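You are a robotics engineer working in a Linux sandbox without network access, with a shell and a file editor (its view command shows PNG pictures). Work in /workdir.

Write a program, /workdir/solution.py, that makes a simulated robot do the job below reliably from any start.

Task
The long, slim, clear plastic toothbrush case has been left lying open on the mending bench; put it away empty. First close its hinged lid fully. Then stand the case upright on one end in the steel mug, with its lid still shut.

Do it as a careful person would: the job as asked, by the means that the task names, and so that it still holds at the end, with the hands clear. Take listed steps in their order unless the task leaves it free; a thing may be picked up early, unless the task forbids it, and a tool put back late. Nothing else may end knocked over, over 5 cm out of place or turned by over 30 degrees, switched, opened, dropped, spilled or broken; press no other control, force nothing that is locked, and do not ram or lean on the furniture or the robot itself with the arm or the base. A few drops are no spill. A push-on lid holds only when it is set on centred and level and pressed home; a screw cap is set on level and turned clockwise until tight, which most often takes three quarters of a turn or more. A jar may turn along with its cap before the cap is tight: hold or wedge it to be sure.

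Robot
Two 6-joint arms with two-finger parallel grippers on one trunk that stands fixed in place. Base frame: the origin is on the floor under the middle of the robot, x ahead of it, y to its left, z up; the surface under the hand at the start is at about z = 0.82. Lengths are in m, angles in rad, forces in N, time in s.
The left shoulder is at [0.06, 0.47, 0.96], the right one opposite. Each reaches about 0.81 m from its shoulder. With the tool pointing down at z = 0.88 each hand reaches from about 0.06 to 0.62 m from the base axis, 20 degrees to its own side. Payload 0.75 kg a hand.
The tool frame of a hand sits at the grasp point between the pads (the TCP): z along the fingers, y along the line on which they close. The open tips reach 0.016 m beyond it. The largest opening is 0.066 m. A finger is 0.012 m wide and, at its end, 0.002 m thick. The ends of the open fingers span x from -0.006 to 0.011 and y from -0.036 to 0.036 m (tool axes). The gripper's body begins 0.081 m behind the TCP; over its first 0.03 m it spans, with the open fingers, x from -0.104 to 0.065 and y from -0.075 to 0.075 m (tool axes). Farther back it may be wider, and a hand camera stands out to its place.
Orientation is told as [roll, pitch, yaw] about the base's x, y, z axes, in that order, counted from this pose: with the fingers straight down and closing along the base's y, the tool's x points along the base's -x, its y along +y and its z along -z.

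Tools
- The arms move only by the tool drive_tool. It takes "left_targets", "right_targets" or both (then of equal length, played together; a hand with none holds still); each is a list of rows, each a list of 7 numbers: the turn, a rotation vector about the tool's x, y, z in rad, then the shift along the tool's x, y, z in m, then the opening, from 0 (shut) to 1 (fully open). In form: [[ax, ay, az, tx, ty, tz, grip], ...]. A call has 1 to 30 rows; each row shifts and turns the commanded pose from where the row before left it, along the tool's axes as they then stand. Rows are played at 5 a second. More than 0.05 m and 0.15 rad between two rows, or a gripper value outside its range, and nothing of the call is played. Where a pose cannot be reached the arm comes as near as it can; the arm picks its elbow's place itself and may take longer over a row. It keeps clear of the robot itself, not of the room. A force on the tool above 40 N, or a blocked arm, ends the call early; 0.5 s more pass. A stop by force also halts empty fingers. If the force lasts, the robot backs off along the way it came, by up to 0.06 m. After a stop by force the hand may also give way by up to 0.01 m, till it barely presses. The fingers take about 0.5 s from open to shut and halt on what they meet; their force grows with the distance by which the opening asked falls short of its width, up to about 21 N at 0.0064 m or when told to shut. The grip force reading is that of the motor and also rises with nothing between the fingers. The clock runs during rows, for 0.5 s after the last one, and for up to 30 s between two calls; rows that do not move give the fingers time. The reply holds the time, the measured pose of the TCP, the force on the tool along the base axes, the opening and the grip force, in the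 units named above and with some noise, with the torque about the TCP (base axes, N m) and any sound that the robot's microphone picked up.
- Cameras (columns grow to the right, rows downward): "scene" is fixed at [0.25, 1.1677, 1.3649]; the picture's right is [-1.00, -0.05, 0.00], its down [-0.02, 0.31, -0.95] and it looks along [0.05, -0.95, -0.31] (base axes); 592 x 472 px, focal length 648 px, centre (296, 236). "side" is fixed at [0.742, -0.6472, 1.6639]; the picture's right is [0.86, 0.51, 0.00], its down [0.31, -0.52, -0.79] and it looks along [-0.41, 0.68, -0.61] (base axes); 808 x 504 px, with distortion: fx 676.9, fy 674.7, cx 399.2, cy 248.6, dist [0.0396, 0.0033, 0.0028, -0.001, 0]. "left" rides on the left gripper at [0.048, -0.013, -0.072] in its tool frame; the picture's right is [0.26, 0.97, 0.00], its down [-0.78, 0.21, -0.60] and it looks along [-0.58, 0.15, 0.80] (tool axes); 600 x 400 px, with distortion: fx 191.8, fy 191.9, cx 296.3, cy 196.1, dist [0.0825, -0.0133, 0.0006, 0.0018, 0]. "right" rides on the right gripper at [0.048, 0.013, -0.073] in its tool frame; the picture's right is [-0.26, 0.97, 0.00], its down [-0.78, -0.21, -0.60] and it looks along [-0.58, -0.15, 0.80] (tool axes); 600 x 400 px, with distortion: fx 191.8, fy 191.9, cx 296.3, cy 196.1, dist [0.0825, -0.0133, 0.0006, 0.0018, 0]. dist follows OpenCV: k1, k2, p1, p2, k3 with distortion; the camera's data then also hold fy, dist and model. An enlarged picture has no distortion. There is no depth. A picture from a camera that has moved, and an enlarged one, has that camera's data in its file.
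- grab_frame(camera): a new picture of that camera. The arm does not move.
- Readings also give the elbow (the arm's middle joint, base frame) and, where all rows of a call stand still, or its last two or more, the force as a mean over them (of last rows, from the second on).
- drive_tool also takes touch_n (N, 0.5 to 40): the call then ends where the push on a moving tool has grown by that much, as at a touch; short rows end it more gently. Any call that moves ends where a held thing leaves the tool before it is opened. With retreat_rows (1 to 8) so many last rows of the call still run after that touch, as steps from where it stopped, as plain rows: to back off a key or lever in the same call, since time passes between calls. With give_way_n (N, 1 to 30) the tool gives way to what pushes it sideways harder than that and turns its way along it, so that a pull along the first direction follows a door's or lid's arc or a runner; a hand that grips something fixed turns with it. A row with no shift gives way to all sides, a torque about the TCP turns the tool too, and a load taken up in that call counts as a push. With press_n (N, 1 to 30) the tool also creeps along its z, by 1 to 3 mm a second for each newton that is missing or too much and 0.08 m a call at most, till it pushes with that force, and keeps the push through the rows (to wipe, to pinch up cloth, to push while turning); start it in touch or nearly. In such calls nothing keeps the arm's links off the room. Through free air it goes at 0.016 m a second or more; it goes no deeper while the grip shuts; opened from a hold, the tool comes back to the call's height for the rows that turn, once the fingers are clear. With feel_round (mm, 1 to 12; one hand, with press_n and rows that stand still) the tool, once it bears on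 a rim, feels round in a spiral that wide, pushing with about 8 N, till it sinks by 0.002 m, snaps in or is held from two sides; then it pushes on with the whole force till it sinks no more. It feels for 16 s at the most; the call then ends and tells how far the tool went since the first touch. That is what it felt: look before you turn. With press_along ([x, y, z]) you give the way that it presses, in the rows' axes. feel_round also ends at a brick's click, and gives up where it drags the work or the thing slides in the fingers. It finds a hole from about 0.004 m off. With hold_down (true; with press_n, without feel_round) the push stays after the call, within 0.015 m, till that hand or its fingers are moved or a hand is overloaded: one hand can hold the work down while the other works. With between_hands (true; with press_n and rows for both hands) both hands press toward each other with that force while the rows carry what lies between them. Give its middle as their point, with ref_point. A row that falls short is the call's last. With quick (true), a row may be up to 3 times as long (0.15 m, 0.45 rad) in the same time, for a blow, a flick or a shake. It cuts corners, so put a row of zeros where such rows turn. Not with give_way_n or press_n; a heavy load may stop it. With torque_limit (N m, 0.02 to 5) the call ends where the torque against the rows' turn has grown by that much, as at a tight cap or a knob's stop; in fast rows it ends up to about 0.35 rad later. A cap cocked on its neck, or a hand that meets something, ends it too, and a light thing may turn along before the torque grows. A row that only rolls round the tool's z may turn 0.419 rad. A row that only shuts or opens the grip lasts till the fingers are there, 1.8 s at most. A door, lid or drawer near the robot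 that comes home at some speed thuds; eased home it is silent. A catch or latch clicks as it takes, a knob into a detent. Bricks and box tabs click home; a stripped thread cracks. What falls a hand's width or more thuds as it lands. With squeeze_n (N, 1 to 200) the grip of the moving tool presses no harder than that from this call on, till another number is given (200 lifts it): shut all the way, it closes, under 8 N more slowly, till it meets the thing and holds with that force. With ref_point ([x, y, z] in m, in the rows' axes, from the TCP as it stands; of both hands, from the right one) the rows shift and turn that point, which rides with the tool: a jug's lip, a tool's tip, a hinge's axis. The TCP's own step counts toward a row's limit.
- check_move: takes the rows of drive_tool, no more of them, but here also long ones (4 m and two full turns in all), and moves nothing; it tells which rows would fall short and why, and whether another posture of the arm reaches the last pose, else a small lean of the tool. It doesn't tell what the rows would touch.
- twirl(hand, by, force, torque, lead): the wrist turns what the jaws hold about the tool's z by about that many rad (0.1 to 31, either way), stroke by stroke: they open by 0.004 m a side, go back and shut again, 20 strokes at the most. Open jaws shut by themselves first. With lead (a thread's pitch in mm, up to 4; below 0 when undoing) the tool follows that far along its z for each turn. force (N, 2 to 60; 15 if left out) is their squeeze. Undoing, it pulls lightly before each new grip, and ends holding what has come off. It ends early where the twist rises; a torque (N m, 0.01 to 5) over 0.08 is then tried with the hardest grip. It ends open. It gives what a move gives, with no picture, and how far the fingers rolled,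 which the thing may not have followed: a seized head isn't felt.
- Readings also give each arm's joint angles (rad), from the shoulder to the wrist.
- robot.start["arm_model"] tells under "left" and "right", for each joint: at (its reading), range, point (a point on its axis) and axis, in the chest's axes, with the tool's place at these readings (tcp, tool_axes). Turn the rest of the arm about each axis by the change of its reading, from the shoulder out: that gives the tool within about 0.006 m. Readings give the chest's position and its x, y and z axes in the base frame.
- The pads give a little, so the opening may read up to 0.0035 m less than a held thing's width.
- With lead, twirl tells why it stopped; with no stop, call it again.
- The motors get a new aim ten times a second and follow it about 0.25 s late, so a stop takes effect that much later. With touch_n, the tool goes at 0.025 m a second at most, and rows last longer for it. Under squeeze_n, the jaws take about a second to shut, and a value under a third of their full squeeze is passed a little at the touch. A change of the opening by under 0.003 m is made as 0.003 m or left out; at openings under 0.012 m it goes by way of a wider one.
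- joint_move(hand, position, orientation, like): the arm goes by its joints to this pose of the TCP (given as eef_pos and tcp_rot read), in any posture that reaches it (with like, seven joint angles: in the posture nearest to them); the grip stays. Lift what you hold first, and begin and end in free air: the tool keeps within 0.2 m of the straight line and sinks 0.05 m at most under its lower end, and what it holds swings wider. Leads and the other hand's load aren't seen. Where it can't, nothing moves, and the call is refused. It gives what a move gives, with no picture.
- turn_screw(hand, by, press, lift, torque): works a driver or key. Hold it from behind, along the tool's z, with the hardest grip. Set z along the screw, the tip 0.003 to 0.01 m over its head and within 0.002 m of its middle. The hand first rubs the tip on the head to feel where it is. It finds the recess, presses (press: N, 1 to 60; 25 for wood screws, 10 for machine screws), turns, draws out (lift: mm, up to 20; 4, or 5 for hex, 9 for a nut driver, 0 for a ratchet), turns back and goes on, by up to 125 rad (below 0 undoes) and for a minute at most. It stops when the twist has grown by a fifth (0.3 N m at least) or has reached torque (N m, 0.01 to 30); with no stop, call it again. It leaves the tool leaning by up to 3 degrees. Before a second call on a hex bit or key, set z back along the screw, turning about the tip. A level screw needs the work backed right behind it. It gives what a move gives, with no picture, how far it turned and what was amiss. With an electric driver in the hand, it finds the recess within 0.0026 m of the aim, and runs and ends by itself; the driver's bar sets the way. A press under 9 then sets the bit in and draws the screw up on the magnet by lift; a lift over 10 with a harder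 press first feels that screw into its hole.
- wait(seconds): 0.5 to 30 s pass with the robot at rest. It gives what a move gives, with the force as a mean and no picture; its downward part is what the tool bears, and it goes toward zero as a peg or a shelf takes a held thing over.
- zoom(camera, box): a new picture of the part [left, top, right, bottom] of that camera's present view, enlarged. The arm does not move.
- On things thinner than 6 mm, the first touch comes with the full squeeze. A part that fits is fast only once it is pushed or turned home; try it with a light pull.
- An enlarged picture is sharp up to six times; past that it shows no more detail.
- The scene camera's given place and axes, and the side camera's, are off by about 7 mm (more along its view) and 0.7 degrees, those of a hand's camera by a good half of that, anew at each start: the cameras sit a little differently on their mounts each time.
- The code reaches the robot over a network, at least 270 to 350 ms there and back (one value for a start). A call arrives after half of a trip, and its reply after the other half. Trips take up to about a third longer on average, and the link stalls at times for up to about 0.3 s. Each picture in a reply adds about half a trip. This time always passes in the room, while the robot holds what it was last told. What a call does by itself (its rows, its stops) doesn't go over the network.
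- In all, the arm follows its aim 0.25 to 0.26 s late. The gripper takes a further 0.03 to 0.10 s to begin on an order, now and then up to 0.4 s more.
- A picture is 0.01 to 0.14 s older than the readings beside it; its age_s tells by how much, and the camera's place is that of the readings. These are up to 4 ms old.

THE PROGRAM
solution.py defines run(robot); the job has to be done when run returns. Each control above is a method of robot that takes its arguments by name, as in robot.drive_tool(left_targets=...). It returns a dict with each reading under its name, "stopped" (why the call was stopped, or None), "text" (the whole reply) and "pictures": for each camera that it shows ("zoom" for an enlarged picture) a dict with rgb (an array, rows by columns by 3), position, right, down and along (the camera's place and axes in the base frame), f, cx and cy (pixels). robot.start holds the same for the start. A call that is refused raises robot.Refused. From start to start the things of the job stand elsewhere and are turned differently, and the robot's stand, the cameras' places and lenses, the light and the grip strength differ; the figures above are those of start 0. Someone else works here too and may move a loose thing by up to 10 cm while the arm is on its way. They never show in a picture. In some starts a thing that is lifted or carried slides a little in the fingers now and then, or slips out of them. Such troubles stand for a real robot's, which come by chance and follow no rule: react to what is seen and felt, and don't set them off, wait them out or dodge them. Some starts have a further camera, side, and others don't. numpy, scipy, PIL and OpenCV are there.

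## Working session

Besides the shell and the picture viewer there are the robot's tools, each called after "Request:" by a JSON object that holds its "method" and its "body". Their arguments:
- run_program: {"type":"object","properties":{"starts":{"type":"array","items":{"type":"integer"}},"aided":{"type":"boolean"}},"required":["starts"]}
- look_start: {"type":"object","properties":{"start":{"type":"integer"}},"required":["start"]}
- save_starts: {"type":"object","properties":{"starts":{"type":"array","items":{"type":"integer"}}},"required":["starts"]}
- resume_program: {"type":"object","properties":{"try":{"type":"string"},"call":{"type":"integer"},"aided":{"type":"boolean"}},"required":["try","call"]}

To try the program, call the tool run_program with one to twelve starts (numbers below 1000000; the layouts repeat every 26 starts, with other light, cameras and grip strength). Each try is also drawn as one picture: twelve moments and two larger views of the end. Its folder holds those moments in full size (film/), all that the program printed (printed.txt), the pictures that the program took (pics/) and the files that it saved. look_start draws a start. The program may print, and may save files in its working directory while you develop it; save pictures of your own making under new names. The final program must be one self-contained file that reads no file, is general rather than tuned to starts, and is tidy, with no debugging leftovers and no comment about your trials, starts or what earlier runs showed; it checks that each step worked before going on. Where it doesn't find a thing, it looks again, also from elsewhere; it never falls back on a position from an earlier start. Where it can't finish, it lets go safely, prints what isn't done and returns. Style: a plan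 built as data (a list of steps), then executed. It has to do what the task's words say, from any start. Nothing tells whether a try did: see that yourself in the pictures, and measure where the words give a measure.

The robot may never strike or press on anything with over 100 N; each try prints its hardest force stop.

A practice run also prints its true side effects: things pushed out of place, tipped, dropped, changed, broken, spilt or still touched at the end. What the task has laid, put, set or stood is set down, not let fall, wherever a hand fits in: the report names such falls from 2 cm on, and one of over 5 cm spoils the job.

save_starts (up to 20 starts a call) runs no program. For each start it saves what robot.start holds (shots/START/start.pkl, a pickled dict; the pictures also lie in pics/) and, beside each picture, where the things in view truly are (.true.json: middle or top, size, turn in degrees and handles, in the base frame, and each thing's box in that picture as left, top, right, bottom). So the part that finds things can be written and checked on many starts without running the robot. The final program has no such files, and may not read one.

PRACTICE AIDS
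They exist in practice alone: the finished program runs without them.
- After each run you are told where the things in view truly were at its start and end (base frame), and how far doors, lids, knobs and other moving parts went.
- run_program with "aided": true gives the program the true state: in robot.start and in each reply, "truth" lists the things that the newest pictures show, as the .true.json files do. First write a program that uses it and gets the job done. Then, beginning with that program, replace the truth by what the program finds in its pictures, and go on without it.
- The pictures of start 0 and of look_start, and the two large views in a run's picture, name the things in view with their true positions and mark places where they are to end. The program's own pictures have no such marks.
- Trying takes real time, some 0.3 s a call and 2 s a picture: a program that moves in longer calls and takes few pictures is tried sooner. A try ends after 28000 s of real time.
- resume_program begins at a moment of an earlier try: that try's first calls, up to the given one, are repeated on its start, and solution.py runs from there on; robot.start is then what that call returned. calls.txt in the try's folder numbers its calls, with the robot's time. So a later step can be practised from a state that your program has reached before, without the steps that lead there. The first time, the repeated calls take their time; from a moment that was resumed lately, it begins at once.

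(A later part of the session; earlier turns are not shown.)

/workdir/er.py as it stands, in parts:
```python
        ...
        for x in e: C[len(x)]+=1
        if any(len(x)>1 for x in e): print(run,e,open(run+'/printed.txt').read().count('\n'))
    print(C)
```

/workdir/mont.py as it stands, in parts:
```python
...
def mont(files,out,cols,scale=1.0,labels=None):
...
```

Request:
{"method": "run_program", "body": {"starts": [9840,9945,10050,10155,10260,10365,10470,10575]}}

```text
start 9840: the program ran to its end; ended at 170 s after 104 calls; force stops 0; side effects: none; picture: runs/043_start9840/film.png
truly, at the start (base frame, m): travel case lid middle [0.411, 0.058, 0.856], turned to 110.0 degrees (shut 0.0, open 110.0); toothbrush travel case middle [0.435, 0.08, 0.831], turned 132.0 degrees; steel mug middle [0.404, 0.247, 0.864], turned 32.0 degrees; toothbrush middle [0.42, -0.224, 0.828], turned 90.0 degrees; thread tension dial middle [0.689, 0.155, 1.058], turned to 90.0 degrees (shut 0.0, open 180.0); stitch length dial middle [0.684, -0.125, 1.053], turned to 60.0 degrees (shut 0.0, open 180.0); sewing start button middle [0.697, 0.148, 1.01], slid to -0.0 (shut 0.0, open 0.003); denim patch middle [0.604, 0.227, 0.821], its own corners [[0.558, 0.289, 0.821], [0.563, 0.169, 0.822], [0.647, 0.166, 0.821], [0.642, 0.286, 0.821]], 100% lying open; notions tray middle [0.595, -0.13, 0.83], turned -90.0 degrees; bobbin middle [0.575, 0.36, 0.826], turned 90.0 degrees; striped hem sample middle [0.603, 0.027, 0.821], its own corners [[0.57, 0.097, 0.822], [0.561, -0.032, 0.822], [0.634, -0.043, 0.821], [0.643, 0.087, 0.821]], 100% lying open; spare bobbin middle [0.572, 0.4, 0.826], turned 90.0 degrees; thimble middle [0.563, -0.27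, 0.831], turned 90.0 degrees; sewing machine power switch middle [0.687, -0.118, 0.92], slid to 0.0 (shut 0.0, open 0.014); brass button middle [0.59, -0.25, 0.824], turned 90.0 degrees
truly, at the end (base frame, m): travel case lid middle [0.424, 0.271, 0.921], turned to 0.0 degrees (shut 0.0, open 110.0); toothbrush travel case middle [0.428, 0.251, 0.921], turned -129.0 degrees; steel mug middle [0.404, 0.247, 0.864], turned 32.0 degrees; toothbrush middle [0.42, -0.224, 0.828], turned 90.0 degrees
truly, parts that move: travel case lid turns from 0 (shut) to 110 (open) degrees: 110 at the start, -0 to 110 on the way, 0 at the end; thread tension dial turns from 0 (shut) to 180 (open) degrees: 90 at the start, 90 to 90 on the way, 90 at the end; stitch length dial turns from 0 (shut) to 180 (open) degrees: 60 at the start, 60 to 60 on the way, 60 at the end; sewing start button slides from 0 (shut) to 3 (open) mm: -0 at the start, -0 to -0 on the way, -0 at the end; sewing machine power switch slides from 0 (shut) to 14 (open) mm: 0 at the start, 0 to 0 on the way, 0 at the end; needle bar slides from 0 (shut) to 10 (open) mm: 0 at the start, 0 to 0 on the way, 0 at the end; presser foot lever slides from 0 (shut) to 14 (open) mm: 0 at the start, 0 to 0 on the way, 0 at the end; press ram slides from 0 (shut) to 58 (open) mm: -0 at the start, -0 to -0 on the way, -0 at the end
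Done: the case is shut and stands in the mug.

start 9945: the program ran to its end; ended at 282 s after 131 calls; force stops 0; side effects: none; picture: runs/043_start9945/film.png
truly, at the start (base frame, m): travel case lid middle [0.414, -0.221, 0.856], turned to 110.0 degrees (shut 0.0, open 110.0); toothbrush travel case middle [0.382, -0.216, 0.831], turned -99.0 degrees; steel mug middle [0.491, -0.016, 0.864], turned 30.0 degrees; thimble middle [0.563, -0.37, 0.831], turned 90.0 degrees; thread spool middle [0.575, 0.42, 0.845], turned 90.0 degrees; ultrasonic start button middle [0.582, -0.52, 0.873], slid to -0.0 (shut 0.0, open 0.003); stitch length dial middle [0.684, -0.225, 1.053], turned to 60.0 degrees (shut 0.0, open 180.0); thread spool middle [0.575, 0.37, 0.845], turned 90.0 degrees; toothbrush middle [0.42, -0.571, 0.828], turned 90.0 degrees; cloth-wrapped button blank middle [0.585, 0.482, 0.828], turned 90.0 degrees; brass button middle [0.59, -0.35, 0.824], turned 90.0 degrees; cloth-wrapped button blank middle [0.585, 0.518, 0.828], turned 90.0 degrees; press ram middle [0.655, 0.64, 0.95], slid to -0.0 (shut 0.0, open 0.058); cloth-wrapped button blank middle [0.62, 0.482, 0.828], turned 90.0 degrees; ultrasonic bath middle [0.655, -0.47, 0.878], turned -90.0 degrees; cloth-wrapped button blank middle [0.62, 0.518, 0.828], turned 90.0 degrees
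truly, at the end (base frame, m): travel case lid middle [0.502, -0.006, 0.921], turned to 0.0 degrees (shut 0.0, open 110.0); toothbrush travel case middle [0.521, 0.0, 0.921], turned -148.0 degrees; steel mug middle [0.491, -0.016, 0.864], turned 30.0 degrees
truly, parts that move: travel case lid turns from 0 (shut) to 110 (open) degrees: 110 at the start, -0 to 110 on the way, 0 at the end; ultrasonic start button slides from 0 (shut) to 3 (open) mm: -0 at the start, -0 to -0 on the way, -0 at the end; stitch length dial turns from 0 (shut) to 180 (open) degrees: 60 at the start, 60 to 60 on the way, 60 at the end; press ram slides from 0 (shut) to 58 (open) mm: -0 at the start, -0 to -0 on the way, -0 at the end; bobbin winder switch slides from 0 (shut) to 14 (open) mm: 0 at the start, 0 to 0 on the way, 0 at the end; winder chuck turns from 0 (shut) to 360 (open) degrees: 0 at the start, 0 to 0 on the way, 0 at the end; button press lever turns from 0 (shut) to 75 (open) degrees: -0 at the start, -0 to -0 on the way, -0 at the end; thread drawer slides from 0 (shut) to 415 (open) mm: 0 at the start, 0 to 0 on the way, 0 at the end
locate: the case is not where it was
fold: the case is not where it was
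Done: the case is shut and stands in the mug.

start 10050: the program ran to its end; ended at 184 s after 113 calls; force stops 0; side effects: none; picture: runs/043_start10050/film.png
truly, at the start (base frame, m): travel case lid middle [0.378, -0.117, 0.856], turned to 110.0 degrees (shut 0.0, open 110.0); toothbrush travel case middle [0.404, -0.137, 0.831], turned 51.0 degrees; steel mug middle [0.348, 0.123, 0.864], turned -93.0 degrees; toothbrush middle [0.42, -0.437, 0.828], turned 90.0 degrees; thimble middle [0.563, -0.27, 0.831], turned 90.0 degrees; stitch length dial middle [0.684, -0.125, 1.053], turned to 60.0 degrees (shut 0.0, open 180.0); thread tension dial middle [0.689, 0.155, 1.058], turned to 90.0 degrees (shut 0.0, open 180.0); striped hem sample middle [0.603, 0.027, 0.821], its own corners [[0.57, 0.097, 0.822], [0.561, -0.032, 0.822], [0.634, -0.043, 0.821], [0.643, 0.087, 0.821]], 100% lying open; brass button middle [0.59, -0.25, 0.824], turned 90.0 degrees; sewing start button middle [0.697, 0.148, 1.01], slid to -0.0 (shut 0.0, open 0.003); notions tray middle [0.595, -0.13, 0.83], turned -90.0 degrees; ultrasonic start button middle [0.582, -0.42, 0.873], slid to -0.0 (shut 0.0, open 0.003); denim patch middle [0.604, 0.227, 0.821], its own corners [[0.558, 0.289, 0.821], [0.563, 0.169, 0.822], [0.647, 0.166, 0.821], [0.642, 0.286, 0.821]], 100% lying open
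truly, at the end (base frame, m): travel case lid middle [0.333, 0.093, 0.921], turned to 0.0 degrees (shut 0.0, open 110.0); toothbrush travel case middle [0.35, 0.105, 0.921], turned -48.0 degrees; steel mug middle [0.348, 0.123, 0.864], turned -93.0 degrees; toothbrush middle [0.42, -0.437, 0.828], turned 90.0 degrees
truly, parts that move: travel case lid turns from 0 (shut) to 110 (open) degrees: 110 at the start, -0 to 110 on the way, 0 at the end; stitch length dial turns from 0 (shut) to 180 (open) degrees: 60 at the start, 60 to 60 on the way, 60 at the end; thread tension dial turns from 0 (shut) to 180 (open) degrees: 90 at the start, 90 to 90 on the way, 90 at the end; sewing start button slides from 0 (shut) to 3 (open) mm: -0 at the start, -0 to -0 on the way, -0 at the end; ultrasonic start button slides from 0 (shut) to 3 (open) mm: -0 at the start, -0 to -0 on the way, -0 at the end; sewing machine power switch slides from 0 (shut) to 14 (open) mm: 0 at the start, 0 to 0 on the way, 0 at the end; sewing hand wheel turns from 0 (shut) to 360 (open) degrees: -0 at the start, -0 to -0 on the way, -0 at the end; needle bar slides from 0 (shut) to 10 (open) mm: 0 at the start, 0 to 0 on the way, 0 at the end
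take: stopped in row 4 (right hand): the held thing left the tool; the commanded pose is now the measured one
Done: the case is shut and stands in the mug.

start 10155: the program ran to its end; ended at 232 s after 114 calls; force stops 0; side effects: none; picture: runs/043_start10155/film.png
truly, at the start (base frame, m): travel case lid middle [0.403, 0.077, 0.856], turned to 110.0 degrees (shut 0.0, open 110.0); toothbrush travel case middle [0.387, 0.106, 0.831], turned -151.0 degrees; steel mug middle [0.395, 0.326, 0.864], turned -66.0 degrees; toothbrush middle [0.42, -0.184, 0.828], turned 90.0 degrees; striped hem sample middle [0.603, -0.023, 0.821], its own corners [[0.57, 0.047, 0.822], [0.561, -0.082, 0.822], [0.634, -0.093, 0.821], [0.643, 0.037, 0.821]], 100% lying open; stitch length dial middle [0.684, -0.175, 1.053], turned to 60.0 degrees (shut 0.0, open 180.0); thread tension dial middle [0.689, 0.105, 1.058], turned to 90.0 degrees (shut 0.0, open 180.0); notions tray middle [0.595, -0.18, 0.83], turned -90.0 degrees; bobbin middle [0.575, 0.31, 0.826], turned 90.0 degrees; sewing start button middle [0.697, 0.098, 1.01], slid to -0.0 (shut 0.0, open 0.003); spare bobbin middle [0.572, 0.35, 0.826], turned 90.0 degrees
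truly, at the end (base frame, m): travel case lid middle [0.405, 0.318, 0.921], turned to 0.0 degrees (shut 0.0, open 110.0); toothbrush travel case middle [0.41, 0.298, 0.921], turned 112.0 degrees; steel mug middle [0.396, 0.326, 0.864], turned -66.0 degrees; toothbrush middle [0.42, -0.184, 0.828], turned 90.0 degrees
truly, parts that move: travel case lid turns from 0 (shut) to 110 (open) degrees: 110 at the start, -0 to 110 on the way, 0 at the end; stitch length dial turns from 0 (shut) to 180 (open) degrees: 60 at the start, 60 to 60 on the way, 60 at the end; thread tension dial turns from 0 (shut) to 180 (open) degrees: 90 at the start, 90 to 90 on the way, 90 at the end; sewing start button slides from 0 (shut) to 3 (open) mm: -0 at the start, -0 to -0 on the way, -0 at the end; needle bar slides from 0 (shut) to 10 (open) mm: 0 at the start, 0 to 0 on the way, 0 at the end; sewing machine power switch slides from 0 (shut) to 14 (open) mm: 0 at the start, 0 to 0 on the way, 0 at the end; presser foot lever slides from 0 (shut) to 14 (open) mm: 0 at the start, 0 to 0 on the way, 0 at the end; bobbin winder switch slides from 0 (shut) to 14 (open) mm: 0 at the start, 0 to 0 on the way, 0 at the end
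fold: the case has been moved
Done: the case is shut and stands in the mug.

start 10260: the program ran to its end; ended at 229 s after 117 calls; force stops 0; side effects: none; picture: runs/043_start10260/film.png
truly, at the start (base frame, m): travel case lid middle [0.437, -0.044, 0.856], turned to 110.0 degrees (shut 0.0, open 110.0); toothbrush travel case middle [0.412, -0.065, 0.831], turned -49.0 degrees; steel mug middle [0.504, 0.268, 0.864], turned -11.0 degrees; toothbrush middle [0.47, -0.294, 0.828], turned 90.0 degrees
truly, at the end (base frame, m): travel case lid middle [0.524, 0.274, 0.921], turned to 0.0 degrees (shut 0.0, open 110.0); toothbrush travel case middle [0.531, 0.255, 0.921], turned -6.0 degrees; steel mug middle [0.504, 0.268, 0.864], turned -11.0 degrees; toothbrush middle [0.47, -0.294, 0.828], turned 90.0 degrees
truly, parts that move: travel case lid turns from 0 (shut) to 110 (open) degrees: 110 at the start, -0 to 110 on the way, 0 at the end; thread tension dial turns from 0 (shut) to 180 (open) degrees: 90 at the start, 90 to 90 on the way, 90 at the end; needle bar slides from 0 (shut) to 10 (open) mm: 0 at the start, 0 to 0 on the way, 0 at the end; stitch length dial turns from 0 (shut) to 180 (open) degrees: 60 at the start, 60 to 60 on the way, 60 at the end; sewing machine power switch slides from 0 (shut) to 14 (open) mm: 0 at the start, 0 to 0 on the way, 0 at the end; presser foot lever slides from 0 (shut) to 14 (open) mm: 0 at the start, 0 to 0 on the way, 0 at the end; sewing start button slides from 0 (shut) to 3 (open) mm: -0 at the start, -0 to -0 on the way, -0 at the end; thread drawer slides from 0 (shut) to 415 (open) mm: 0 at the start, 0 to 0 on the way, 0 at the end
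fold: the lid did not stay folded
Done: the case is shut and stands in the mug.

start 10365: the program ran to its end; ended at 189 s after 111 calls; force stops 0; side effects: none; picture: runs/043_start10365/film.png
truly, at the start (base frame, m): travel case lid middle [0.426, -0.056, 0.856], turned to 110.0 degrees (shut 0.0, open 110.0); toothbrush travel case middle [0.458, -0.061, 0.831], turned 81.0 degrees; steel mug middle [0.387, 0.199, 0.864], turned 129.0 degrees; toothbrush middle [0.36, -0.35, 0.828], turned 90.0 degrees; thread tension dial middle [0.689, 0.105, 1.058], turned to 90.0 degrees (shut 0.0, open 180.0); sewing start button middle [0.697, 0.098, 1.01], slid to -0.0 (shut 0.0, open 0.003); denim patch middle [0.603, 0.177, 0.821], its own corners [[0.558, 0.239, 0.821], [0.563, 0.119, 0.822], [0.647, 0.116, 0.821], [0.642, 0.236, 0.821]], 100% lying open; bobbin middle [0.575, 0.31, 0.826], turned 90.0 degrees; spare bobbin middle [0.572, 0.35, 0.826], turned 90.0 degrees; stitch length dial middle [0.684, -0.175, 1.053], turned to 60.0 degrees (shut 0.0, open 180.0); notions tray middle [0.595, -0.18, 0.83], turned -90.0 degrees; striped hem sample middle [0.603, -0.023, 0.821], its own corners [[0.57, 0.047, 0.822], [0.561, -0.082, 0.822], [0.634, -0.093, 0.821], [0.643, 0.037, 0.821]], 100% lying open; needle bar middle [0.726, 0.093, 0.959], slid to 0.0 (shut 0.0, open 0.01); thread spool middle [0.575, 0.42, 0.845], turned 90.0 degrees; thimble middle [0.563, -0.32, 0.831], turned 90.0 degrees
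truly, at the end (base frame, m): travel case lid middle [0.362, 0.214, 0.921], turned to 0.0 degrees (shut 0.0, open 110.0); toothbrush travel case middle [0.382, 0.218, 0.921], turned -35.0 degrees; steel mug middle [0.387, 0.199, 0.864], turned 129.0 degrees; toothbrush middle [0.36, -0.35, 0.828], turned 90.0 degrees
truly, parts that move: travel case lid turns from 0 (shut) to 110 (open) degrees: 110 at the start, -0 to 110 on the way, 0 at the end; thread tension dial turns from 0 (shut) to 180 (open) degrees: 90 at the start, 90 to 90 on the way, 90 at the end; sewing start button slides from 0 (shut) to 3 (open) mm: -0 at the start, -0 to -0 on the way, -0 at the end; stitch length dial turns from 0 (shut) to 180 (open) degrees: 60 at the start, 60 to 60 on the way, 60 at the end; needle bar slides from 0 (shut) to 10 (open) mm: 0 at the start, 0 to 0 on the way, 0 at the end; sewing machine power switch slides from 0 (shut) to 14 (open) mm: 0 at the start, 0 to 0 on the way, 0 at the end; presser foot lever slides from 0 (shut) to 14 (open) mm: 0 at the start, 0 to 0 on the way, 0 at the end; ultrasonic start button slides from 0 (shut) to 3 (open) mm: -0 at the start, -0 to -0 on the way, -0 at the end
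Done: the case is shut and stands in the mug.

start 10470: the program ran to its end; ended at 186 s after 113 calls; force stops 0; side effects: none; picture: runs/043_start10470/film.png
truly, at the start (base frame, m): travel case lid middle [0.476, -0.029, 0.856], turned to 110.0 degrees (shut 0.0, open 110.0); toothbrush travel case middle [0.456, -0.003, 0.831], turned -142.0 degrees; steel mug middle [0.478, 0.314, 0.864], turned -154.0 degrees; toothbrush middle [0.42, -0.233, 0.828], turned 90.0 degrees; thread tension dial middle [0.689, 0.155, 1.058], turned to 90.0 degrees (shut 0.0, open 180.0); sewing start button middle [0.697, 0.148, 1.01], slid to -0.0 (shut 0.0, open 0.003); denim patch middle [0.603, 0.227, 0.821], its own corners [[0.558, 0.289, 0.821], [0.563, 0.169, 0.822], [0.647, 0.166, 0.821], [0.642, 0.286, 0.821]], 100% lying open; stitch length dial middle [0.684, -0.125, 1.053], turned to 60.0 degrees (shut 0.0, open 180.0); bobbin middle [0.575, 0.36, 0.826], turned 90.0 degrees; notions tray middle [0.595, -0.13, 0.83], turned -90.0 degrees; thimble middle [0.563, -0.27, 0.831], turned 90.0 degrees; striped hem sample middle [0.603, 0.027, 0.821], its own corners [[0.57, 0.097, 0.822], [0.561, -0.032, 0.822], [0.634, -0.043, 0.821], [0.643, 0.087, 0.821]], 100% lying open; spare bobbin middle [0.572, 0.4, 0.826], turned 90.0 degrees; needle bar middle [0.726, 0.143, 0.959], slid to 0.0 (shut 0.0, open 0.01); brass button middle [0.59, -0.25, 0.824], turned 90.0 degrees; sewing machine power switch middle [0.688, -0.118, 0.92], slid to 0.0 (shut 0.0, open 0.014)
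truly, at the end (base frame, m): travel case lid middle [0.444, 0.296, 0.921], turned to 0.0 degrees (shut 0.0, open 110.0); toothbrush travel case middle [0.463, 0.304, 0.921], turned -152.0 degrees; steel mug middle [0.476, 0.313, 0.864], turned -153.0 degrees; toothbrush middle [0.42, -0.233, 0.828], turned 90.0 degrees
truly, parts that move: travel case lid turns from 0 (shut) to 110 (open) degrees: 110 at the start, -0 to 110 on the way, 0 at the end; thread tension dial turns from 0 (shut) to 180 (open) degrees: 90 at the start, 90 to 90 on the way, 90 at the end; sewing start button slides from 0 (shut) to 3 (open) mm: -0 at the start, -0 to -0 on the way, -0 at the end; stitch length dial turns from 0 (shut) to 180 (open) degrees: 60 at the start, 60 to 60 on the way, 60 at the end; needle bar slides from 0 (shut) to 10 (open) mm: 0 at the start, 0 to 0 on the way, 0 at the end; sewing machine power switch slides from 0 (shut) to 14 (open) mm: 0 at the start, 0 to 0 on the way, 0 at the end; presser foot lever slides from 0 (shut) to 14 (open) mm: 0 at the start, 0 to 0 on the way, 0 at the end; bobbin winder switch slides from 0 (shut) to 14 (open) mm: 0 at the start, 0 to 0 on the way, 0 at the end
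Done: the case is shut and stands in the mug.

start 10575: the program ran to its end; ended at 228 s after 130 calls; force stops 0; side effects: none; picture: runs/043_start10575/film.png
truly, at the start (base frame, m): travel case lid middle [0.361, -0.05, 0.856], turned to 110.0 degrees (shut 0.0, open 110.0); toothbrush travel case middle [0.328, -0.049, 0.831], turned -92.0 degrees; steel mug middle [0.407, 0.288, 0.864], turned -13.0 degrees; thread tension dial middle [0.689, 0.155, 1.058], turned to 90.0 degrees (shut 0.0, open 180.0); toothbrush middle [0.42, -0.34, 0.828], turned 90.0 degrees; sewing start button middle [0.697, 0.148, 1.01], slid to -0.0 (shut 0.0, open 0.003); denim patch middle [0.604, 0.227, 0.821], its own corners [[0.558, 0.289, 0.821], [0.563, 0.169, 0.822], [0.647, 0.166, 0.821], [0.642, 0.286, 0.821]], 100% lying open; stitch length dial middle [0.684, -0.125, 1.053], turned to 60.0 degrees (shut 0.0, open 180.0); bobbin middle [0.575, 0.36, 0.826], turned 90.0 degrees; notions tray middle [0.595, -0.13, 0.83], turned -90.0 degrees; striped hem sample middle [0.603, 0.027, 0.821], its own corners [[0.57, 0.097, 0.822], [0.561, -0.032, 0.822], [0.634, -0.043, 0.821], [0.643, 0.087, 0.821]], 100% lying open; thimble middle [0.563, -0.27, 0.831], turned 90.0 degrees; spare bobbin middle [0.572, 0.4, 0.826], turned 90.0 degrees; needle bar middle [0.726, 0.142, 0.959], slid to 0.0 (shut 0.0, open 0.01); brass button middle [0.59, -0.25, 0.824], turned 90.0 degrees
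truly, at the end (base frame, m): travel case lid middle [0.418, 0.276, 0.921], turned to 0.0 degrees (shut 0.0, open 110.0); toothbrush travel case middle [0.437, 0.284, 0.921], turned 64.0 degrees; steel mug middle [0.408, 0.288, 0.864], turned -13.0 degrees; toothbrush middle [0.42, -0.34, 0.828], turned 90.0 degrees
truly, parts that move: travel case lid turns from 0 (shut) to 110 (open) degrees: 110 at the start, -0 to 110 on the way, 0 at the end; thread tension dial turns from 0 (shut) to 180 (open) degrees: 90 at the start, 90 to 90 on the way, 90 at the end; sewing start button slides from 0 (shut) to 3 (open) mm: -0 at the start, -0 to -0 on the way, -0 at the end; stitch length dial turns from 0 (shut) to 180 (open) degrees: 60 at the start, 60 to 60 on the way, 60 at the end; needle bar slides from 0 (shut) to 10 (open) mm: 0 at the start, 0 to 0 on the way, 0 at the end; sewing machine power switch slides from 0 (shut) to 14 (open) mm: 0 at the start, 0 to 0 on the way, 0 at the end; ultrasonic start button slides from 0 (shut) to 3 (open) mm: -0 at the start, -0 to -0 on the way, -0 at the end; sewing hand wheel turns from 0 (shut) to 360 (open) degrees: -0 at the start, -0 to -0 on the way, -0 at the end
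take: stopped in row 4 (left hand): the held thing left the tool; the commanded pose is now the measured one
Done: the case is shut and stands in the mug.
```

```bash
cd /workdir && cmp solution.py old/final_v21.py && echo same && ls runs | tail -20
```

```text
same
038_start8421
038_start8631
040_start8421
041_start8421
042_start9000
042_start9105
042_start9210
042_start9315
042_start9420
042_start9525
042_start9630
042_start9735
043_start10050
043_start10155
043_start10260
043_start10365
043_start10470
043_start10575
043_start9840
043_start9945
```

Request:
{"method": "run_program", "body": {"starts": [10680,10785,10890,10995,11100,11205,11310,11415,11520,11625]}}

```text
start 10680: the program ran to its end; ended at 182 s after 105 calls; force stops 0; side effects: none; picture: runs/044_start10680/film.png
truly, at the start (base frame, m): travel case lid middle [0.433, -0.129, 0.856], turned to 110.0 degrees (shut 0.0, open 110.0); toothbrush travel case middle [0.441, -0.097, 0.831], turned 166.0 degrees; steel mug middle [0.526, 0.241, 0.864], turned 69.0 degrees; toothbrush middle [0.47, -0.34, 0.828], turned 90.0 degrees; thimble middle [0.613, -0.27, 0.831], turned 90.0 degrees; stitch length dial middle [0.734, -0.125, 1.053], turned to 60.0 degrees (shut 0.0, open 180.0); notions tray middle [0.645, -0.13, 0.83], turned -90.0 degrees; brass button middle [0.64, -0.25, 0.824], turned 90.0 degrees
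truly, at the end (base frame, m): travel case lid middle [0.521, 0.258, 0.921], turned to 0.0 degrees (shut 0.0, open 110.0); toothbrush travel case middle [0.54, 0.264, 0.921], turned 77.0 degrees; steel mug middle [0.526, 0.241, 0.864], turned 69.0 degrees; toothbrush middle [0.47, -0.34, 0.828], turned 90.0 degrees
truly, parts that move: travel case lid turns from 0 (shut) to 110 (open) degrees: 110 at the start, -0 to 110 on the way, 0 at the end; stitch length dial turns from 0 (shut) to 180 (open) degrees: 60 at the start, 60 to 60 on the way, 60 at the end; sewing machine power switch slides from 0 (shut) to 14 (open) mm: 0 at the start, 0 to 0 on the way, 0 at the end; ultrasonic start button slides from 0 (shut) to 3 (open) mm: -0 at the start, -0 to -0 on the way, -0 at the end; sewing start button slides from 0 (shut) to 3 (open) mm: -0 at the start, -0 to -0 on the way, -0 at the end; thread tension dial turns from 0 (shut) to 180 (open) degrees: 90 at the start, 90 to 90 on the way, 90 at the end; sewing hand wheel turns from 0 (shut) to 360 (open) degrees: -0 at the start, -0 to -0 on the way, -0 at the end; needle bar slides from 0 (shut) to 10 (open) mm: 0 at the start, 0 to 0 on the way, 0 at the end
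Done: the case is shut and stands in the mug.

start 10785: the program ran to its end; ended at 205 s after 113 calls; force stops 0; side effects: none; picture: runs/044_start10785/film.png
truly, at the start (base frame, m): travel case lid middle [0.39, -0.28, 0.856], turned to 110.0 degrees (shut 0.0, open 110.0); toothbrush travel case middle [0.37, -0.254, 0.831], turned -143.0 degrees; steel mug middle [0.384, -0.025, 0.864], turned -52.0 degrees; toothbrush middle [0.42, -0.52, 0.828], turned 90.0 degrees; thread spool middle [0.575, 0.47, 0.845], turned 90.0 degrees; thread spool middle [0.575, 0.42, 0.845], turned 90.0 degrees; ultrasonic start button middle [0.582, -0.47, 0.873], slid to -0.0 (shut 0.0, open 0.003); cloth-wrapped button blank middle [0.585, 0.532, 0.828], turned 90.0 degrees; bobbin winder switch middle [0.642, 0.387, 0.872], slid to 0.0 (shut 0.0, open 0.014); cloth-wrapped button blank middle [0.585, 0.568, 0.828], turned 90.0 degrees; spare bobbin middle [0.572, 0.35, 0.826], turned 90.0 degrees; cloth-wrapped button blank middle [0.62, 0.532, 0.828], turned 90.0 degrees; press ram middle [0.655, 0.69, 0.95], slid to -0.0 (shut 0.0, open 0.058); blanks tray middle [0.62, 0.55, 0.827], turned 0.0 degrees; bobbin middle [0.575, 0.31, 0.826], turned 90.0 degrees; cloth-wrapped button blank middle [0.62, 0.568, 0.828], turned 90.0 degrees
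truly, at the end (base frame, m): travel case lid middle [0.387, -0.05, 0.921], turned to 0.0 degrees (shut 0.0, open 110.0); toothbrush travel case middle [0.407, -0.048, 0.921], turned 116.0 degrees; steel mug middle [0.385, -0.027, 0.864], turned -51.0 degrees; toothbrush middle [0.42, -0.52, 0.828], turned 90.0 degrees
truly, parts that move: travel case lid turns from 0 (shut) to 110 (open) degrees: 110 at the start, -0 to 110 on the way, 0 at the end; ultrasonic start button slides from 0 (shut) to 3 (open) mm: -0 at the start, -0 to -0 on the way, -0 at the end; bobbin winder switch slides from 0 (shut) to 14 (open) mm: 0 at the start, 0 to 0 on the way, 0 at the end; press ram slides from 0 (shut) to 58 (open) mm: -0 at the start, -0 to -0 on the way, -0 at the end; sewing machine power switch slides from 0 (shut) to 14 (open) mm: 0 at the start, 0 to 0 on the way, 0 at the end; stitch length dial turns from 0 (shut) to 180 (open) degrees: 60 at the start, 60 to 60 on the way, 60 at the end; sewing hand wheel turns from 0 (shut) to 360 (open) degrees: -0 at the start, -0 to -0 on the way, -0 at the end; sewing start button slides from 0 (shut) to 3 (open) mm: -0 at the start, -0 to -0 on the way, -0 at the end
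fold: the case is not where it was
Done: the case is shut and stands in the mug.

start 10890: the program ran to its end; ended at 223 s after 124 calls; force stops 0; side effects: none; picture: runs/044_start10890/film.png
truly, at the start (base frame, m): travel case lid middle [0.322, -0.161, 0.856], turned to 110.0 degrees (shut 0.0, open 110.0); toothbrush travel case middle [0.354, -0.169, 0.831], turned 76.0 degrees; steel mug middle [0.487, 0.229, 0.864], turned -134.0 degrees; toothbrush middle [0.42, -0.419, 0.828], turned 90.0 degrees; thimble middle [0.563, -0.27, 0.831], turned 90.0 degrees; stitch length dial middle [0.684, -0.125, 1.053], turned to 60.0 degrees (shut 0.0, open 180.0); brass button middle [0.59, -0.25, 0.824], turned 90.0 degrees; ultrasonic start button middle [0.582, -0.42, 0.873], slid to -0.0 (shut 0.0, open 0.003); notions tray middle [0.595, -0.13, 0.83], turned -90.0 degrees; coat button middle [0.63, -0.225, 0.822], turned 90.0 degrees; sewing machine power switch middle [0.687, -0.118, 0.92], slid to 0.0 (shut 0.0, open 0.014); ultrasonic bath middle [0.655, -0.37, 0.878], turned -90.0 degrees; striped hem sample middle [0.603, 0.027, 0.821], its own corners [[0.57, 0.097, 0.822], [0.561, -0.032, 0.822], [0.634, -0.043, 0.821], [0.643, 0.087, 0.821]], 100% lying open; thread tension dial middle [0.689, 0.155, 1.058], turned to 90.0 degrees (shut 0.0, open 180.0); sewing hand wheel middle [0.765, -0.199, 1.035], turned to -0.0 degrees (shut 0.0, open 360.0); sewing start button middle [0.697, 0.148, 1.01], slid to -0.0 (shut 0.0, open 0.003)
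truly, at the end (base frame, m): travel case lid middle [0.457, 0.203, 0.921], turned to 0.0 degrees (shut 0.0, open 110.0); toothbrush travel case middle [0.475, 0.211, 0.921], turned 84.0 degrees; steel mug middle [0.487, 0.227, 0.864], turned -134.0 degrees; toothbrush middle [0.42, -0.419, 0.828], turned 90.0 degrees
truly, parts that move: travel case lid turns from 0 (shut) to 110 (open) degrees: 110 at the start, -0 to 110 on the way, 0 at the end; stitch length dial turns from 0 (shut) to 180 (open) degrees: 60 at the start, 60 to 60 on the way, 60 at the end; ultrasonic start button slides from 0 (shut) to 3 (open) mm: -0 at the start, -0 to -0 on the way, -0 at the end; sewing machine power switch slides from 0 (shut) to 14 (open) mm: 0 at the start, 0 to 0 on the way, 0 at the end; thread tension dial turns from 0 (shut) to 180 (open) degrees: 90 at the start, 90 to 90 on the way, 90 at the end; sewing hand wheel turns from 0 (shut) to 360 (open) degrees: -0 at the start, -0 to -0 on the way, -0 at the end; sewing start button slides from 0 (shut) to 3 (open) mm: -0 at the start, -0 to -0 on the way, -0 at the end; needle bar slides from 0 (shut) to 10 (open) mm: 0 at the start, 0 to 0 on the way, 0 at the end
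fold: the case is not where it was
Done: the case is shut and stands in the mug.

start 10995: the program ran to its end; ended at 333 s after 173 calls; force stops 0; side effects: none; picture: runs/044_start10995/film.png
truly, at the start (base frame, m): travel case lid middle [0.402, -0.092, 0.856], turned to 110.0 degrees (shut 0.0, open 110.0); toothbrush travel case middle [0.405, -0.06, 0.831], turned 174.0 degrees; steel mug middle [0.413, 0.283, 0.864], turned -152.0 degrees; toothbrush middle [0.42, -0.24, 0.828], turned 90.0 degrees; stitch length dial middle [0.684, -0.175, 1.053], turned to 60.0 degrees (shut 0.0, open 180.0); thread tension dial middle [0.689, 0.105, 1.058], turned to 90.0 degrees (shut 0.0, open 180.0); sewing start button middle [0.697, 0.098, 1.01], slid to -0.0 (shut 0.0, open 0.003); denim patch middle [0.603, 0.177, 0.821], its own corners [[0.558, 0.239, 0.821], [0.563, 0.119, 0.822], [0.647, 0.116, 0.821], [0.642, 0.236, 0.821]], 100% lying open; notions tray middle [0.595, -0.18, 0.83], turned -90.0 degrees
truly, at the end (base frame, m): travel case lid middle [0.383, 0.268, 0.921], turned to 0.0 degrees (shut 0.0, open 110.0); toothbrush travel case middle [0.402, 0.275, 0.921], turned -138.0 degrees; steel mug middle [0.413, 0.283, 0.864], turned -152.0 degrees; toothbrush middle [0.42, -0.24, 0.828], turned 90.0 degrees
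truly, parts that move: travel case lid turns from 0 (shut) to 110 (open) degrees: 110 at the start, -0 to 110 on the way, 0 at the end; stitch length dial turns from 0 (shut) to 180 (open) degrees: 60 at the start, 60 to 60 on the way, 60 at the end; thread tension dial turns from 0 (shut) to 180 (open) degrees: 90 at the start, 90 to 90 on the way, 90 at the end; sewing start button slides from 0 (shut) to 3 (open) mm: -0 at the start, -0 to -0 on the way, -0 at the end; sewing machine power switch slides from 0 (shut) to 14 (open) mm: 0 at the start, 0 to 0 on the way, 0 at the end; needle bar slides from 0 (shut) to 10 (open) mm: 0 at the start, 0 to 0 on the way, 0 at the end; sewing hand wheel turns from 0 (shut) to 360 (open) degrees: -0 at the start, -0 to -0 on the way, -0 at the end; ultrasonic start button slides from 0 (shut) to 3 (open) mm: -0 at the start, -0 to -0 on the way, -0 at the end
fold: the case is not where it was
take: the case is not where it was
erect: stopped in row 1 (left hand): the held thing left the tool; the commanded pose is now the measured one
check: the case is not in the mug
Done: the case is shut and stands in the mug.

start 11100: the program ran to its end; ended at 154 s after 100 calls; force stops 0; side effects: none; picture: runs/044_start11100/film.png
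truly, at the start (base frame, m): travel case lid middle [0.464, 0.063, 0.856], turned to 110.0 degrees (shut 0.0, open 110.0); toothbrush travel case middle [0.435, 0.047, 0.831], turned -61.0 degrees; steel mug middle [0.373, 0.406, 0.864], turned 27.0 degrees; toothbrush middle [0.42, -0.154, 0.828], turned 90.0 degrees; stitch length dial middle [0.684, -0.125, 1.053], turned to 60.0 degrees (shut 0.0, open 180.0); notions tray middle [0.595, -0.13, 0.83], turned -90.0 degrees; thread tension dial middle [0.689, 0.155, 1.058], turned to 90.0 degrees (shut 0.0, open 180.0); striped hem sample middle [0.603, 0.027, 0.821], its own corners [[0.57, 0.097, 0.822], [0.561, -0.032, 0.822], [0.634, -0.043, 0.821], [0.643, 0.087, 0.821]], 100% lying open; sewing machine power switch middle [0.687, -0.118, 0.92], slid to 0.0 (shut 0.0, open 0.014); sewing start button middle [0.697, 0.148, 1.01], slid to -0.0 (shut 0.0, open 0.003); thimble middle [0.563, -0.27, 0.831], turned 90.0 degrees; bobbin middle [0.575, 0.36, 0.826], turned 90.0 degrees
truly, at the end (base frame, m): travel case lid middle [0.382, 0.406, 0.921], turned to -0.0 degrees (shut 0.0, open 110.0); toothbrush travel case middle [0.398, 0.419, 0.921], turned 24.0 degrees; steel mug middle [0.373, 0.406, 0.864], turned 27.0 degrees; toothbrush middle [0.42, -0.154, 0.828], turned 90.0 degrees
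truly, parts that move: travel case lid turns from 0 (shut) to 110 (open) degrees: 110 at the start, -0 to 110 on the way, -0 at the end; stitch length dial turns from 0 (shut) to 180 (open) degrees: 60 at the start, 60 to 60 on the way, 60 at the end; thread tension dial turns from 0 (shut) to 180 (open) degrees: 90 at the start, 90 to 90 on the way, 90 at the end; sewing machine power switch slides from 0 (shut) to 14 (open) mm: 0 at the start, 0 to 0 on the way, 0 at the end; sewing start button slides from 0 (shut) to 3 (open) mm: -0 at the start, -0 to -0 on the way, -0 at the end; needle bar slides from 0 (shut) to 10 (open) mm: 0 at the start, 0 to 0 on the way, 0 at the end; presser foot lever slides from 0 (shut) to 14 (open) mm: 0 at the start, 0 to 0 on the way, 0 at the end; winder chuck turns from 0 (shut) to 360 (open) degrees: 0 at the start, 0 to 0 on the way, 0 at the end
Done: the case is shut and stands in the mug.

start 11205: the program ran to its end; ended at 167 s after 98 calls; force stops 0; side effects: none; picture: runs/044_start11205/film.png
truly, at the start (base frame, m): travel case lid middle [0.334, -0.295, 0.856], turned to 110.0 degrees (shut 0.0, open 110.0); toothbrush travel case middle [0.362, -0.312, 0.831], turned 59.0 degrees; steel mug middle [0.457, -0.128, 0.864], turned 35.0 degrees; thread spool middle [0.575, 0.42, 0.845], turned 90.0 degrees; stitch length dial middle [0.684, -0.225, 1.053], turned to 60.0 degrees (shut 0.0, open 180.0); thread spool middle [0.575, 0.37, 0.845], turned 90.0 degrees; cloth-wrapped button blank middle [0.585, 0.482, 0.828], turned 90.0 degrees; cloth-wrapped button blank middle [0.585, 0.518, 0.828], turned 90.0 degrees; press ram middle [0.655, 0.64, 0.95], slid to -0.0 (shut 0.0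, open 0.058)
truly, at the end (base frame, m): travel case lid middle [0.46, -0.116, 0.921], turned to 0.0 degrees (shut 0.0, open 110.0); toothbrush travel case middle [0.48, -0.115, 0.921], turned 39.0 degrees; steel mug middle [0.457, -0.128, 0.864], turned 35.0 degrees
truly, parts that move: travel case lid turns from 0 (shut) to 110 (open) degrees: 110 at the start, -0 to 110 on the way, 0 at the end; stitch length dial turns from 0 (shut) to 180 (open) degrees: 60 at the start, 60 to 60 on the way, 60 at the end; press ram slides from 0 (shut) to 58 (open) mm: -0 at the start, -0 to -0 on the way, -0 at the end; ultrasonic start button slides from 0 (shut) to 3 (open) mm: -0 at the start, -0 to -0 on the way, -0 at the end; sewing machine power switch slides from 0 (shut) to 14 (open) mm: 0 at the start, 0 to 0 on the way, 0 at the end; sewing hand wheel turns from 0 (shut) to 360 (open) degrees: -0 at the start, -0 to -0 on the way, -0 at the end; thread tension dial turns from 0 (shut) to 180 (open) degrees: 90 at the start, 90 to 90 on the way, 90 at the end; sewing start button slides from 0 (shut) to 3 (open) mm: -0 at the start, -0 to -0 on the way, -0 at the end
Done: the case is shut and stands in the mug.

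start 11310: the program ran to its end; ended at 181 s after 108 calls; force stops 0; side effects: none; picture: runs/044_start11310/film.png
truly, at the start (base frame, m): travel case lid middle [0.355, 0.033, 0.856], turned to 110.0 degrees (shut 0.0, open 110.0); toothbrush travel case middle [0.387, 0.029, 0.831], turned 83.0 degrees; steel mug middle [0.432, 0.257, 0.864], turned 66.0 degrees; bobbin middle [0.575, 0.36, 0.826], turned 90.0 degrees; thread tension dial middle [0.689, 0.155, 1.058], turned to 90.0 degrees (shut 0.0, open 180.0); spare bobbin middle [0.572, 0.4, 0.826], turned 90.0 degrees; denim patch middle [0.604, 0.227, 0.821], its own corners [[0.558, 0.289, 0.821], [0.563, 0.169, 0.822], [0.647, 0.166, 0.821], [0.642, 0.286, 0.821]], 100% lying open; thread spool middle [0.575, 0.47, 0.845], turned 90.0 degrees; toothbrush middle [0.451, -0.3, 0.828], turned 90.0 degrees; bobbin winder switch middle [0.642, 0.437, 0.872], slid to 0.0 (shut 0.0, open 0.014); stitch length dial middle [0.684, -0.125, 1.053], turned to 60.0 degrees (shut 0.0, open 180.0); thread spool middle [0.575, 0.52, 0.845], turned 90.0 degrees; notions tray middle [0.595, -0.13, 0.83], turned -90.0 degrees; needle bar middle [0.726, 0.142, 0.959], slid to 0.0 (shut 0.0, open 0.01); winder chuck middle [0.695, 0.39, 0.869], turned to 0.0 degrees (shut 0.0, open 360.0); striped hem sample middle [0.603, 0.027, 0.821], its own corners [[0.57, 0.097, 0.822], [0.561, -0.032, 0.822], [0.634, -0.043, 0.821], [0.643, 0.087, 0.821]], 100% lying open
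truly, at the end (base frame, m): travel case lid middle [0.427, 0.271, 0.921], turned to 0.0 degrees (shut 0.0, open 110.0); toothbrush travel case middle [0.446, 0.28, 0.921], turned -131.0 degrees; steel mug middle [0.432, 0.257, 0.864], turned 66.0 degrees; toothbrush middle [0.451, -0.3, 0.828], turned 90.0 degrees
truly, parts that move: travel case lid turns from 0 (shut) to 110 (open) degrees: 110 at the start, -0 to 110 on the way, 0 at the end; thread tension dial turns from 0 (shut) to 180 (open) degrees: 90 at the start, 90 to 90 on the way, 90 at the end; bobbin winder switch slides from 0 (shut) to 14 (open) mm: 0 at the start, 0 to 0 on the way, 0 at the end; stitch length dial turns from 0 (shut) to 180 (open) degrees: 60 at the start, 60 to 60 on the way, 60 at the end; needle bar slides from 0 (shut) to 10 (open) mm: 0 at the start, 0 to 0 on the way, 0 at the end; winder chuck turns from 0 (shut) to 360 (open) degrees: 0 at the start, 0 to 0 on the way, 0 at the end; sewing machine power switch slides from 0 (shut) to 14 (open) mm: 0 at the start, 0 to 0 on the way, 0 at the end; sewing start button slides from 0 (shut) to 3 (open) mm: -0 at the start, -0 to -0 on the way, -0 at the end
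Done: the case is shut and stands in the mug.

start 11415: the program ran to its end; ended at 167 s after 104 calls; force stops 0; side effects: none; picture: runs/044_start11415/film.png
truly, at the start (base frame, m): travel case lid middle [0.371, -0.033, 0.856], turned to 110.0 degrees (shut 0.0, open 110.0); toothbrush travel case middle [0.403, -0.027, 0.831], turned 100.0 degrees; steel mug middle [0.369, 0.304, 0.864], turned 29.0 degrees; toothbrush middle [0.308, -0.3, 0.828], turned 90.0 degrees; thread tension dial middle [0.689, 0.155, 1.058], turned to 90.0 degrees (shut 0.0, open 180.0); sewing start button middle [0.697, 0.148, 1.01], slid to -0.0 (shut 0.0, open 0.003); denim patch middle [0.604, 0.227, 0.821], its own corners [[0.558, 0.289, 0.821], [0.563, 0.169, 0.822], [0.647, 0.166, 0.821], [0.642, 0.286, 0.821]], 100% lying open; stitch length dial middle [0.684, -0.125, 1.053], turned to 60.0 degrees (shut 0.0, open 180.0); bobbin middle [0.575, 0.36, 0.826], turned 90.0 degrees; notions tray middle [0.595, -0.13, 0.83], turned -90.0 degrees; striped hem sample middle [0.603, 0.027, 0.821], its own corners [[0.57, 0.097, 0.822], [0.561, -0.032, 0.822], [0.634, -0.043, 0.821], [0.643, 0.087, 0.821]], 100% lying open; spare bobbin middle [0.572, 0.4, 0.826], turned 90.0 degrees; needle bar middle [0.726, 0.142, 0.959], slid to 0.0 (shut 0.0, open 0.01); thimble middle [0.563, -0.27, 0.831], turned 90.0 degrees; sewing machine power switch middle [0.687, -0.118, 0.92], slid to 0.0 (shut 0.0, open 0.014)
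truly, at the end (base frame, m): travel case lid middle [0.379, 0.307, 0.921], turned to 0.0 degrees (shut 0.0, open 110.0); toothbrush travel case middle [0.398, 0.314, 0.921], turned -142.0 degrees; steel mug middle [0.369, 0.304, 0.864], turned 29.0 degrees; toothbrush middle [0.308, -0.3, 0.828], turned 90.0 degrees
truly, parts that move: travel case lid turns from 0 (shut) to 110 (open) degrees: 110 at the start, -0 to 110 on the way, 0 at the end; thread tension dial turns from 0 (shut) to 180 (open) degrees: 90 at the start, 90 to 90 on the way, 90 at the end; sewing start button slides from 0 (shut) to 3 (open) mm: -0 at the start, -0 to -0 on the way, -0 at the end; stitch length dial turns from 0 (shut) to 180 (open) degrees: 60 at the start, 60 to 60 on the way, 60 at the end; needle bar slides from 0 (shut) to 10 (open) mm: 0 at the start, 0 to 0 on the way, 0 at the end; sewing machine power switch slides from 0 (shut) to 14 (open) mm: 0 at the start, 0 to 0 on the way, 0 at the end; ultrasonic start button slides from 0 (shut) to 3 (open) mm: -0 at the start, -0 to -0 on the way, -0 at the end; presser foot lever slides from 0 (shut) to 14 (open) mm: 0 at the start, 0 to 0 on the way, 0 at the end
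Done: the case is shut and stands in the mug.

start 11520: the program ran to its end; ended at 291 s after 166 calls; force stops 0; side effects: none; picture: runs/044_start11520/film.png
truly, at the start (base frame, m): travel case lid middle [0.468, -0.079, 0.856], turned to 110.0 degrees (shut 0.0, open 110.0); toothbrush travel case middle [0.444, -0.057, 0.831], turned -132.0 degrees; steel mug middle [0.374, 0.212, 0.864], turned -120.0 degrees; toothbrush middle [0.42, -0.263, 0.828], turned 90.0 degrees; thread tension dial middle [0.689, 0.155, 1.058], turned to 90.0 degrees (shut 0.0, open 180.0); stitch length dial middle [0.684, -0.125, 1.053], turned to 60.0 degrees (shut 0.0, open 180.0); striped hem sample middle [0.603, 0.027, 0.821], its own corners [[0.57, 0.097, 0.822], [0.561, -0.032, 0.822], [0.634, -0.043, 0.821], [0.643, 0.087, 0.821]], 100% lying open; sewing start button middle [0.697, 0.148, 1.01], slid to -0.0 (shut 0.0, open 0.003); denim patch middle [0.604, 0.227, 0.821], its own corners [[0.558, 0.289, 0.821], [0.563, 0.169, 0.822], [0.647, 0.166, 0.821], [0.642, 0.286, 0.821]], 100% lying open; notions tray middle [0.595, -0.13, 0.83], turned -90.0 degrees
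truly, at the end (base frame, m): travel case lid middle [0.349, 0.203, 0.921], turned to 0.0 degrees (shut 0.0, open 110.0); toothbrush travel case middle [0.364, 0.189, 0.921], turned 46.0 degrees; steel mug middle [0.374, 0.212, 0.864], turned -120.0 degrees; toothbrush middle [0.42, -0.263, 0.828], turned 90.0 degrees
truly, parts that move: travel case lid turns from 0 (shut) to 110 (open) degrees: 110 at the start, -0 to 110 on the way, 0 at the end; thread tension dial turns from 0 (shut) to 180 (open) degrees: 90 at the start, 90 to 90 on the way, 90 at the end; stitch length dial turns from 0 (shut) to 180 (open) degrees: 60 at the start, 60 to 60 on the way, 60 at the end; sewing start button slides from 0 (shut) to 3 (open) mm: -0 at the start, -0 to -0 on the way, -0 at the end; sewing machine power switch slides from 0 (shut) to 14 (open) mm: 0 at the start, 0 to 0 on the way, 0 at the end; ultrasonic start button slides from 0 (shut) to 3 (open) mm: -0 at the start, -0 to -0 on the way, -0 at the end; sewing hand wheel turns from 0 (shut) to 360 (open) degrees: -0 at the start, -0 to -0 on the way, -0 at the end; needle bar slides from 0 (shut) to 10 (open) mm: 0 at the start, 0 to 0 on the way, 0 at the end
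erect: stopped in row 5 (right hand): the held thing left the tool; the commanded pose is now the measured one
check: the case is not in the mug
erect: stopped in row 5 (right hand): the held thing left the tool; the commanded pose is now the measured one
check: the case is not in the mug
Done: the case is shut and stands in the mug.

start 11625: the program ran to its end; ended at 160 s after 101 calls; force stops 0; side effects: none; picture: runs/044_start11625/film.png
truly, at the start (base frame, m): travel case lid middle [0.401, 0.04, 0.856], turned to 110.0 degrees (shut 0.0, open 110.0); toothbrush travel case middle [0.411, 0.009, 0.831], turned 18.0 degrees; steel mug middle [0.433, 0.329, 0.864], turned 24.0 degrees; toothbrush middle [0.42, -0.246, 0.828], turned 90.0 degrees; bobbin middle [0.575, 0.26, 0.826], turned 90.0 degrees; spare bobbin middle [0.572, 0.3, 0.826], turned 90.0 degrees; thread spool middle [0.575, 0.37, 0.845], turned 90.0 degrees; bobbin winder switch middle [0.642, 0.337, 0.872], slid to 0.0 (shut 0.0, open 0.014); thread spool middle [0.575, 0.42, 0.845], turned 90.0 degrees; thread tension dial middle [0.689, 0.055, 1.058], turned to 90.0 degrees (shut 0.0, open 180.0); denim patch middle [0.604, 0.127, 0.821], its own corners [[0.558, 0.189, 0.821], [0.563, 0.069, 0.822], [0.647, 0.066, 0.821], [0.642, 0.186, 0.821]], 100% lying open; sewing start button middle [0.697, 0.048, 1.01], slid to -0.0 (shut 0.0, open 0.003); winder chuck middle [0.695, 0.29, 0.869], turned to 0.0 degrees (shut 0.0, open 360.0); striped hem sample middle [0.603, -0.073, 0.821], its own corners [[0.57, -0.003, 0.822], [0.561, -0.132, 0.822], [0.634, -0.143, 0.821], [0.643, -0.013, 0.821]], 100% lying open; bobbin winder middle [0.675, 0.33, 0.858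], turned -90.0 degrees; cloth-wrapped button blank middle [0.585, 0.482, 0.828], turned 90.0 degrees
truly, at the end (base frame, m): travel case lid middle [0.45, 0.351, 0.921], turned to 0.0 degrees (shut 0.0, open 110.0); toothbrush travel case middle [0.458, 0.332, 0.921], turned -11.0 degrees; steel mug middle [0.433, 0.329, 0.864], turned 24.0 degrees; toothbrush middle [0.42, -0.246, 0.828], turned 90.0 degrees
truly, parts that move: travel case lid turns from 0 (shut) to 110 (open) degrees: 110 at the start, -0 to 110 on the way, 0 at the end; bobbin winder switch slides from 0 (shut) to 14 (open) mm: 0 at the start, 0 to 0 on the way, 0 at the end; thread tension dial turns from 0 (shut) to 180 (open) degrees: 90 at the start, 90 to 90 on the way, 90 at the end; sewing start button slides from 0 (shut) to 3 (open) mm: -0 at the start, -0 to -0 on the way, -0 at the end; winder chuck turns from 0 (shut) to 360 (open) degrees: 0 at the start, 0 to 0 on the way, 0 at the end; stitch length dial turns from 0 (shut) to 180 (open) degrees: 60 at the start, 60 to 60 on the way, 60 at the end; needle bar slides from 0 (shut) to 10 (open) mm: 0 at the start, 0 to 0 on the way, 0 at the end; sewing machine power switch slides from 0 (shut) to 14 (open) mm: 0 at the start, 0 to 0 on the way, 0 at the end
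Done: the case is shut and stands in the mug.
```

```bash
cd /workdir && cmp solution.py old/final_v21.py && echo same && grep -n "open(\|pickle\|truth" solution.py; for d in runs/04[234]_*; do cmp -s $d/solution.py solution.py || echo differs $d; done; grep -v "^Done" runs/04[234]_*/printed.txt | sed 's#runs/04._start##; s#/printed.txt##' | cut -c1-110; python - <<'E'
from tu import *
ds=sorted(glob.glob('runs/04[234]_*'),key=lambda d:int(d.split('start')[1]))
ims=[cv2.resize(cv2.imread(sorted(glob.glob(d+'/film/*.png'))[-1]),(400,300)) for d in ds]
mont(ims,'v/a.png',6,0.8,[d.split('start')[1] for d in ds])
E
```

```text
same
9000:fold: the case has been moved
9630:take: the case has been moved
9735:take: the case has slid in the fingers
10050:take: stopped in row 4 (right hand): the held thing left the tool; the commanded pose is now the measure
10155:fold: the case has been moved
10260:fold: the lid did not stay folded
10575:take: stopped in row 4 (left hand): the held thing left the tool; the commanded pose is now the measured
9945:locate: the case is not where it was
9945:fold: the case is not where it was
10785:fold: the case is not where it was
10890:fold: the case is not where it was
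10995:fold: the case is not where it was
10995:take: the case is not where it was
10995:erect: stopped in row 1 (left hand): the held thing left the tool; the commanded pose is now the measure
10995:check: the case is not in the mug
11520:erect: stopped in row 5 (right hand): the held thing left the tool; the commanded pose is now the measur
11520:check: the case is not in the mug
11520:erect: stopped in row 5 (right hand): the held thing left the tool; the commanded pose is now the measur
11520:check: the case is not in the mug
```

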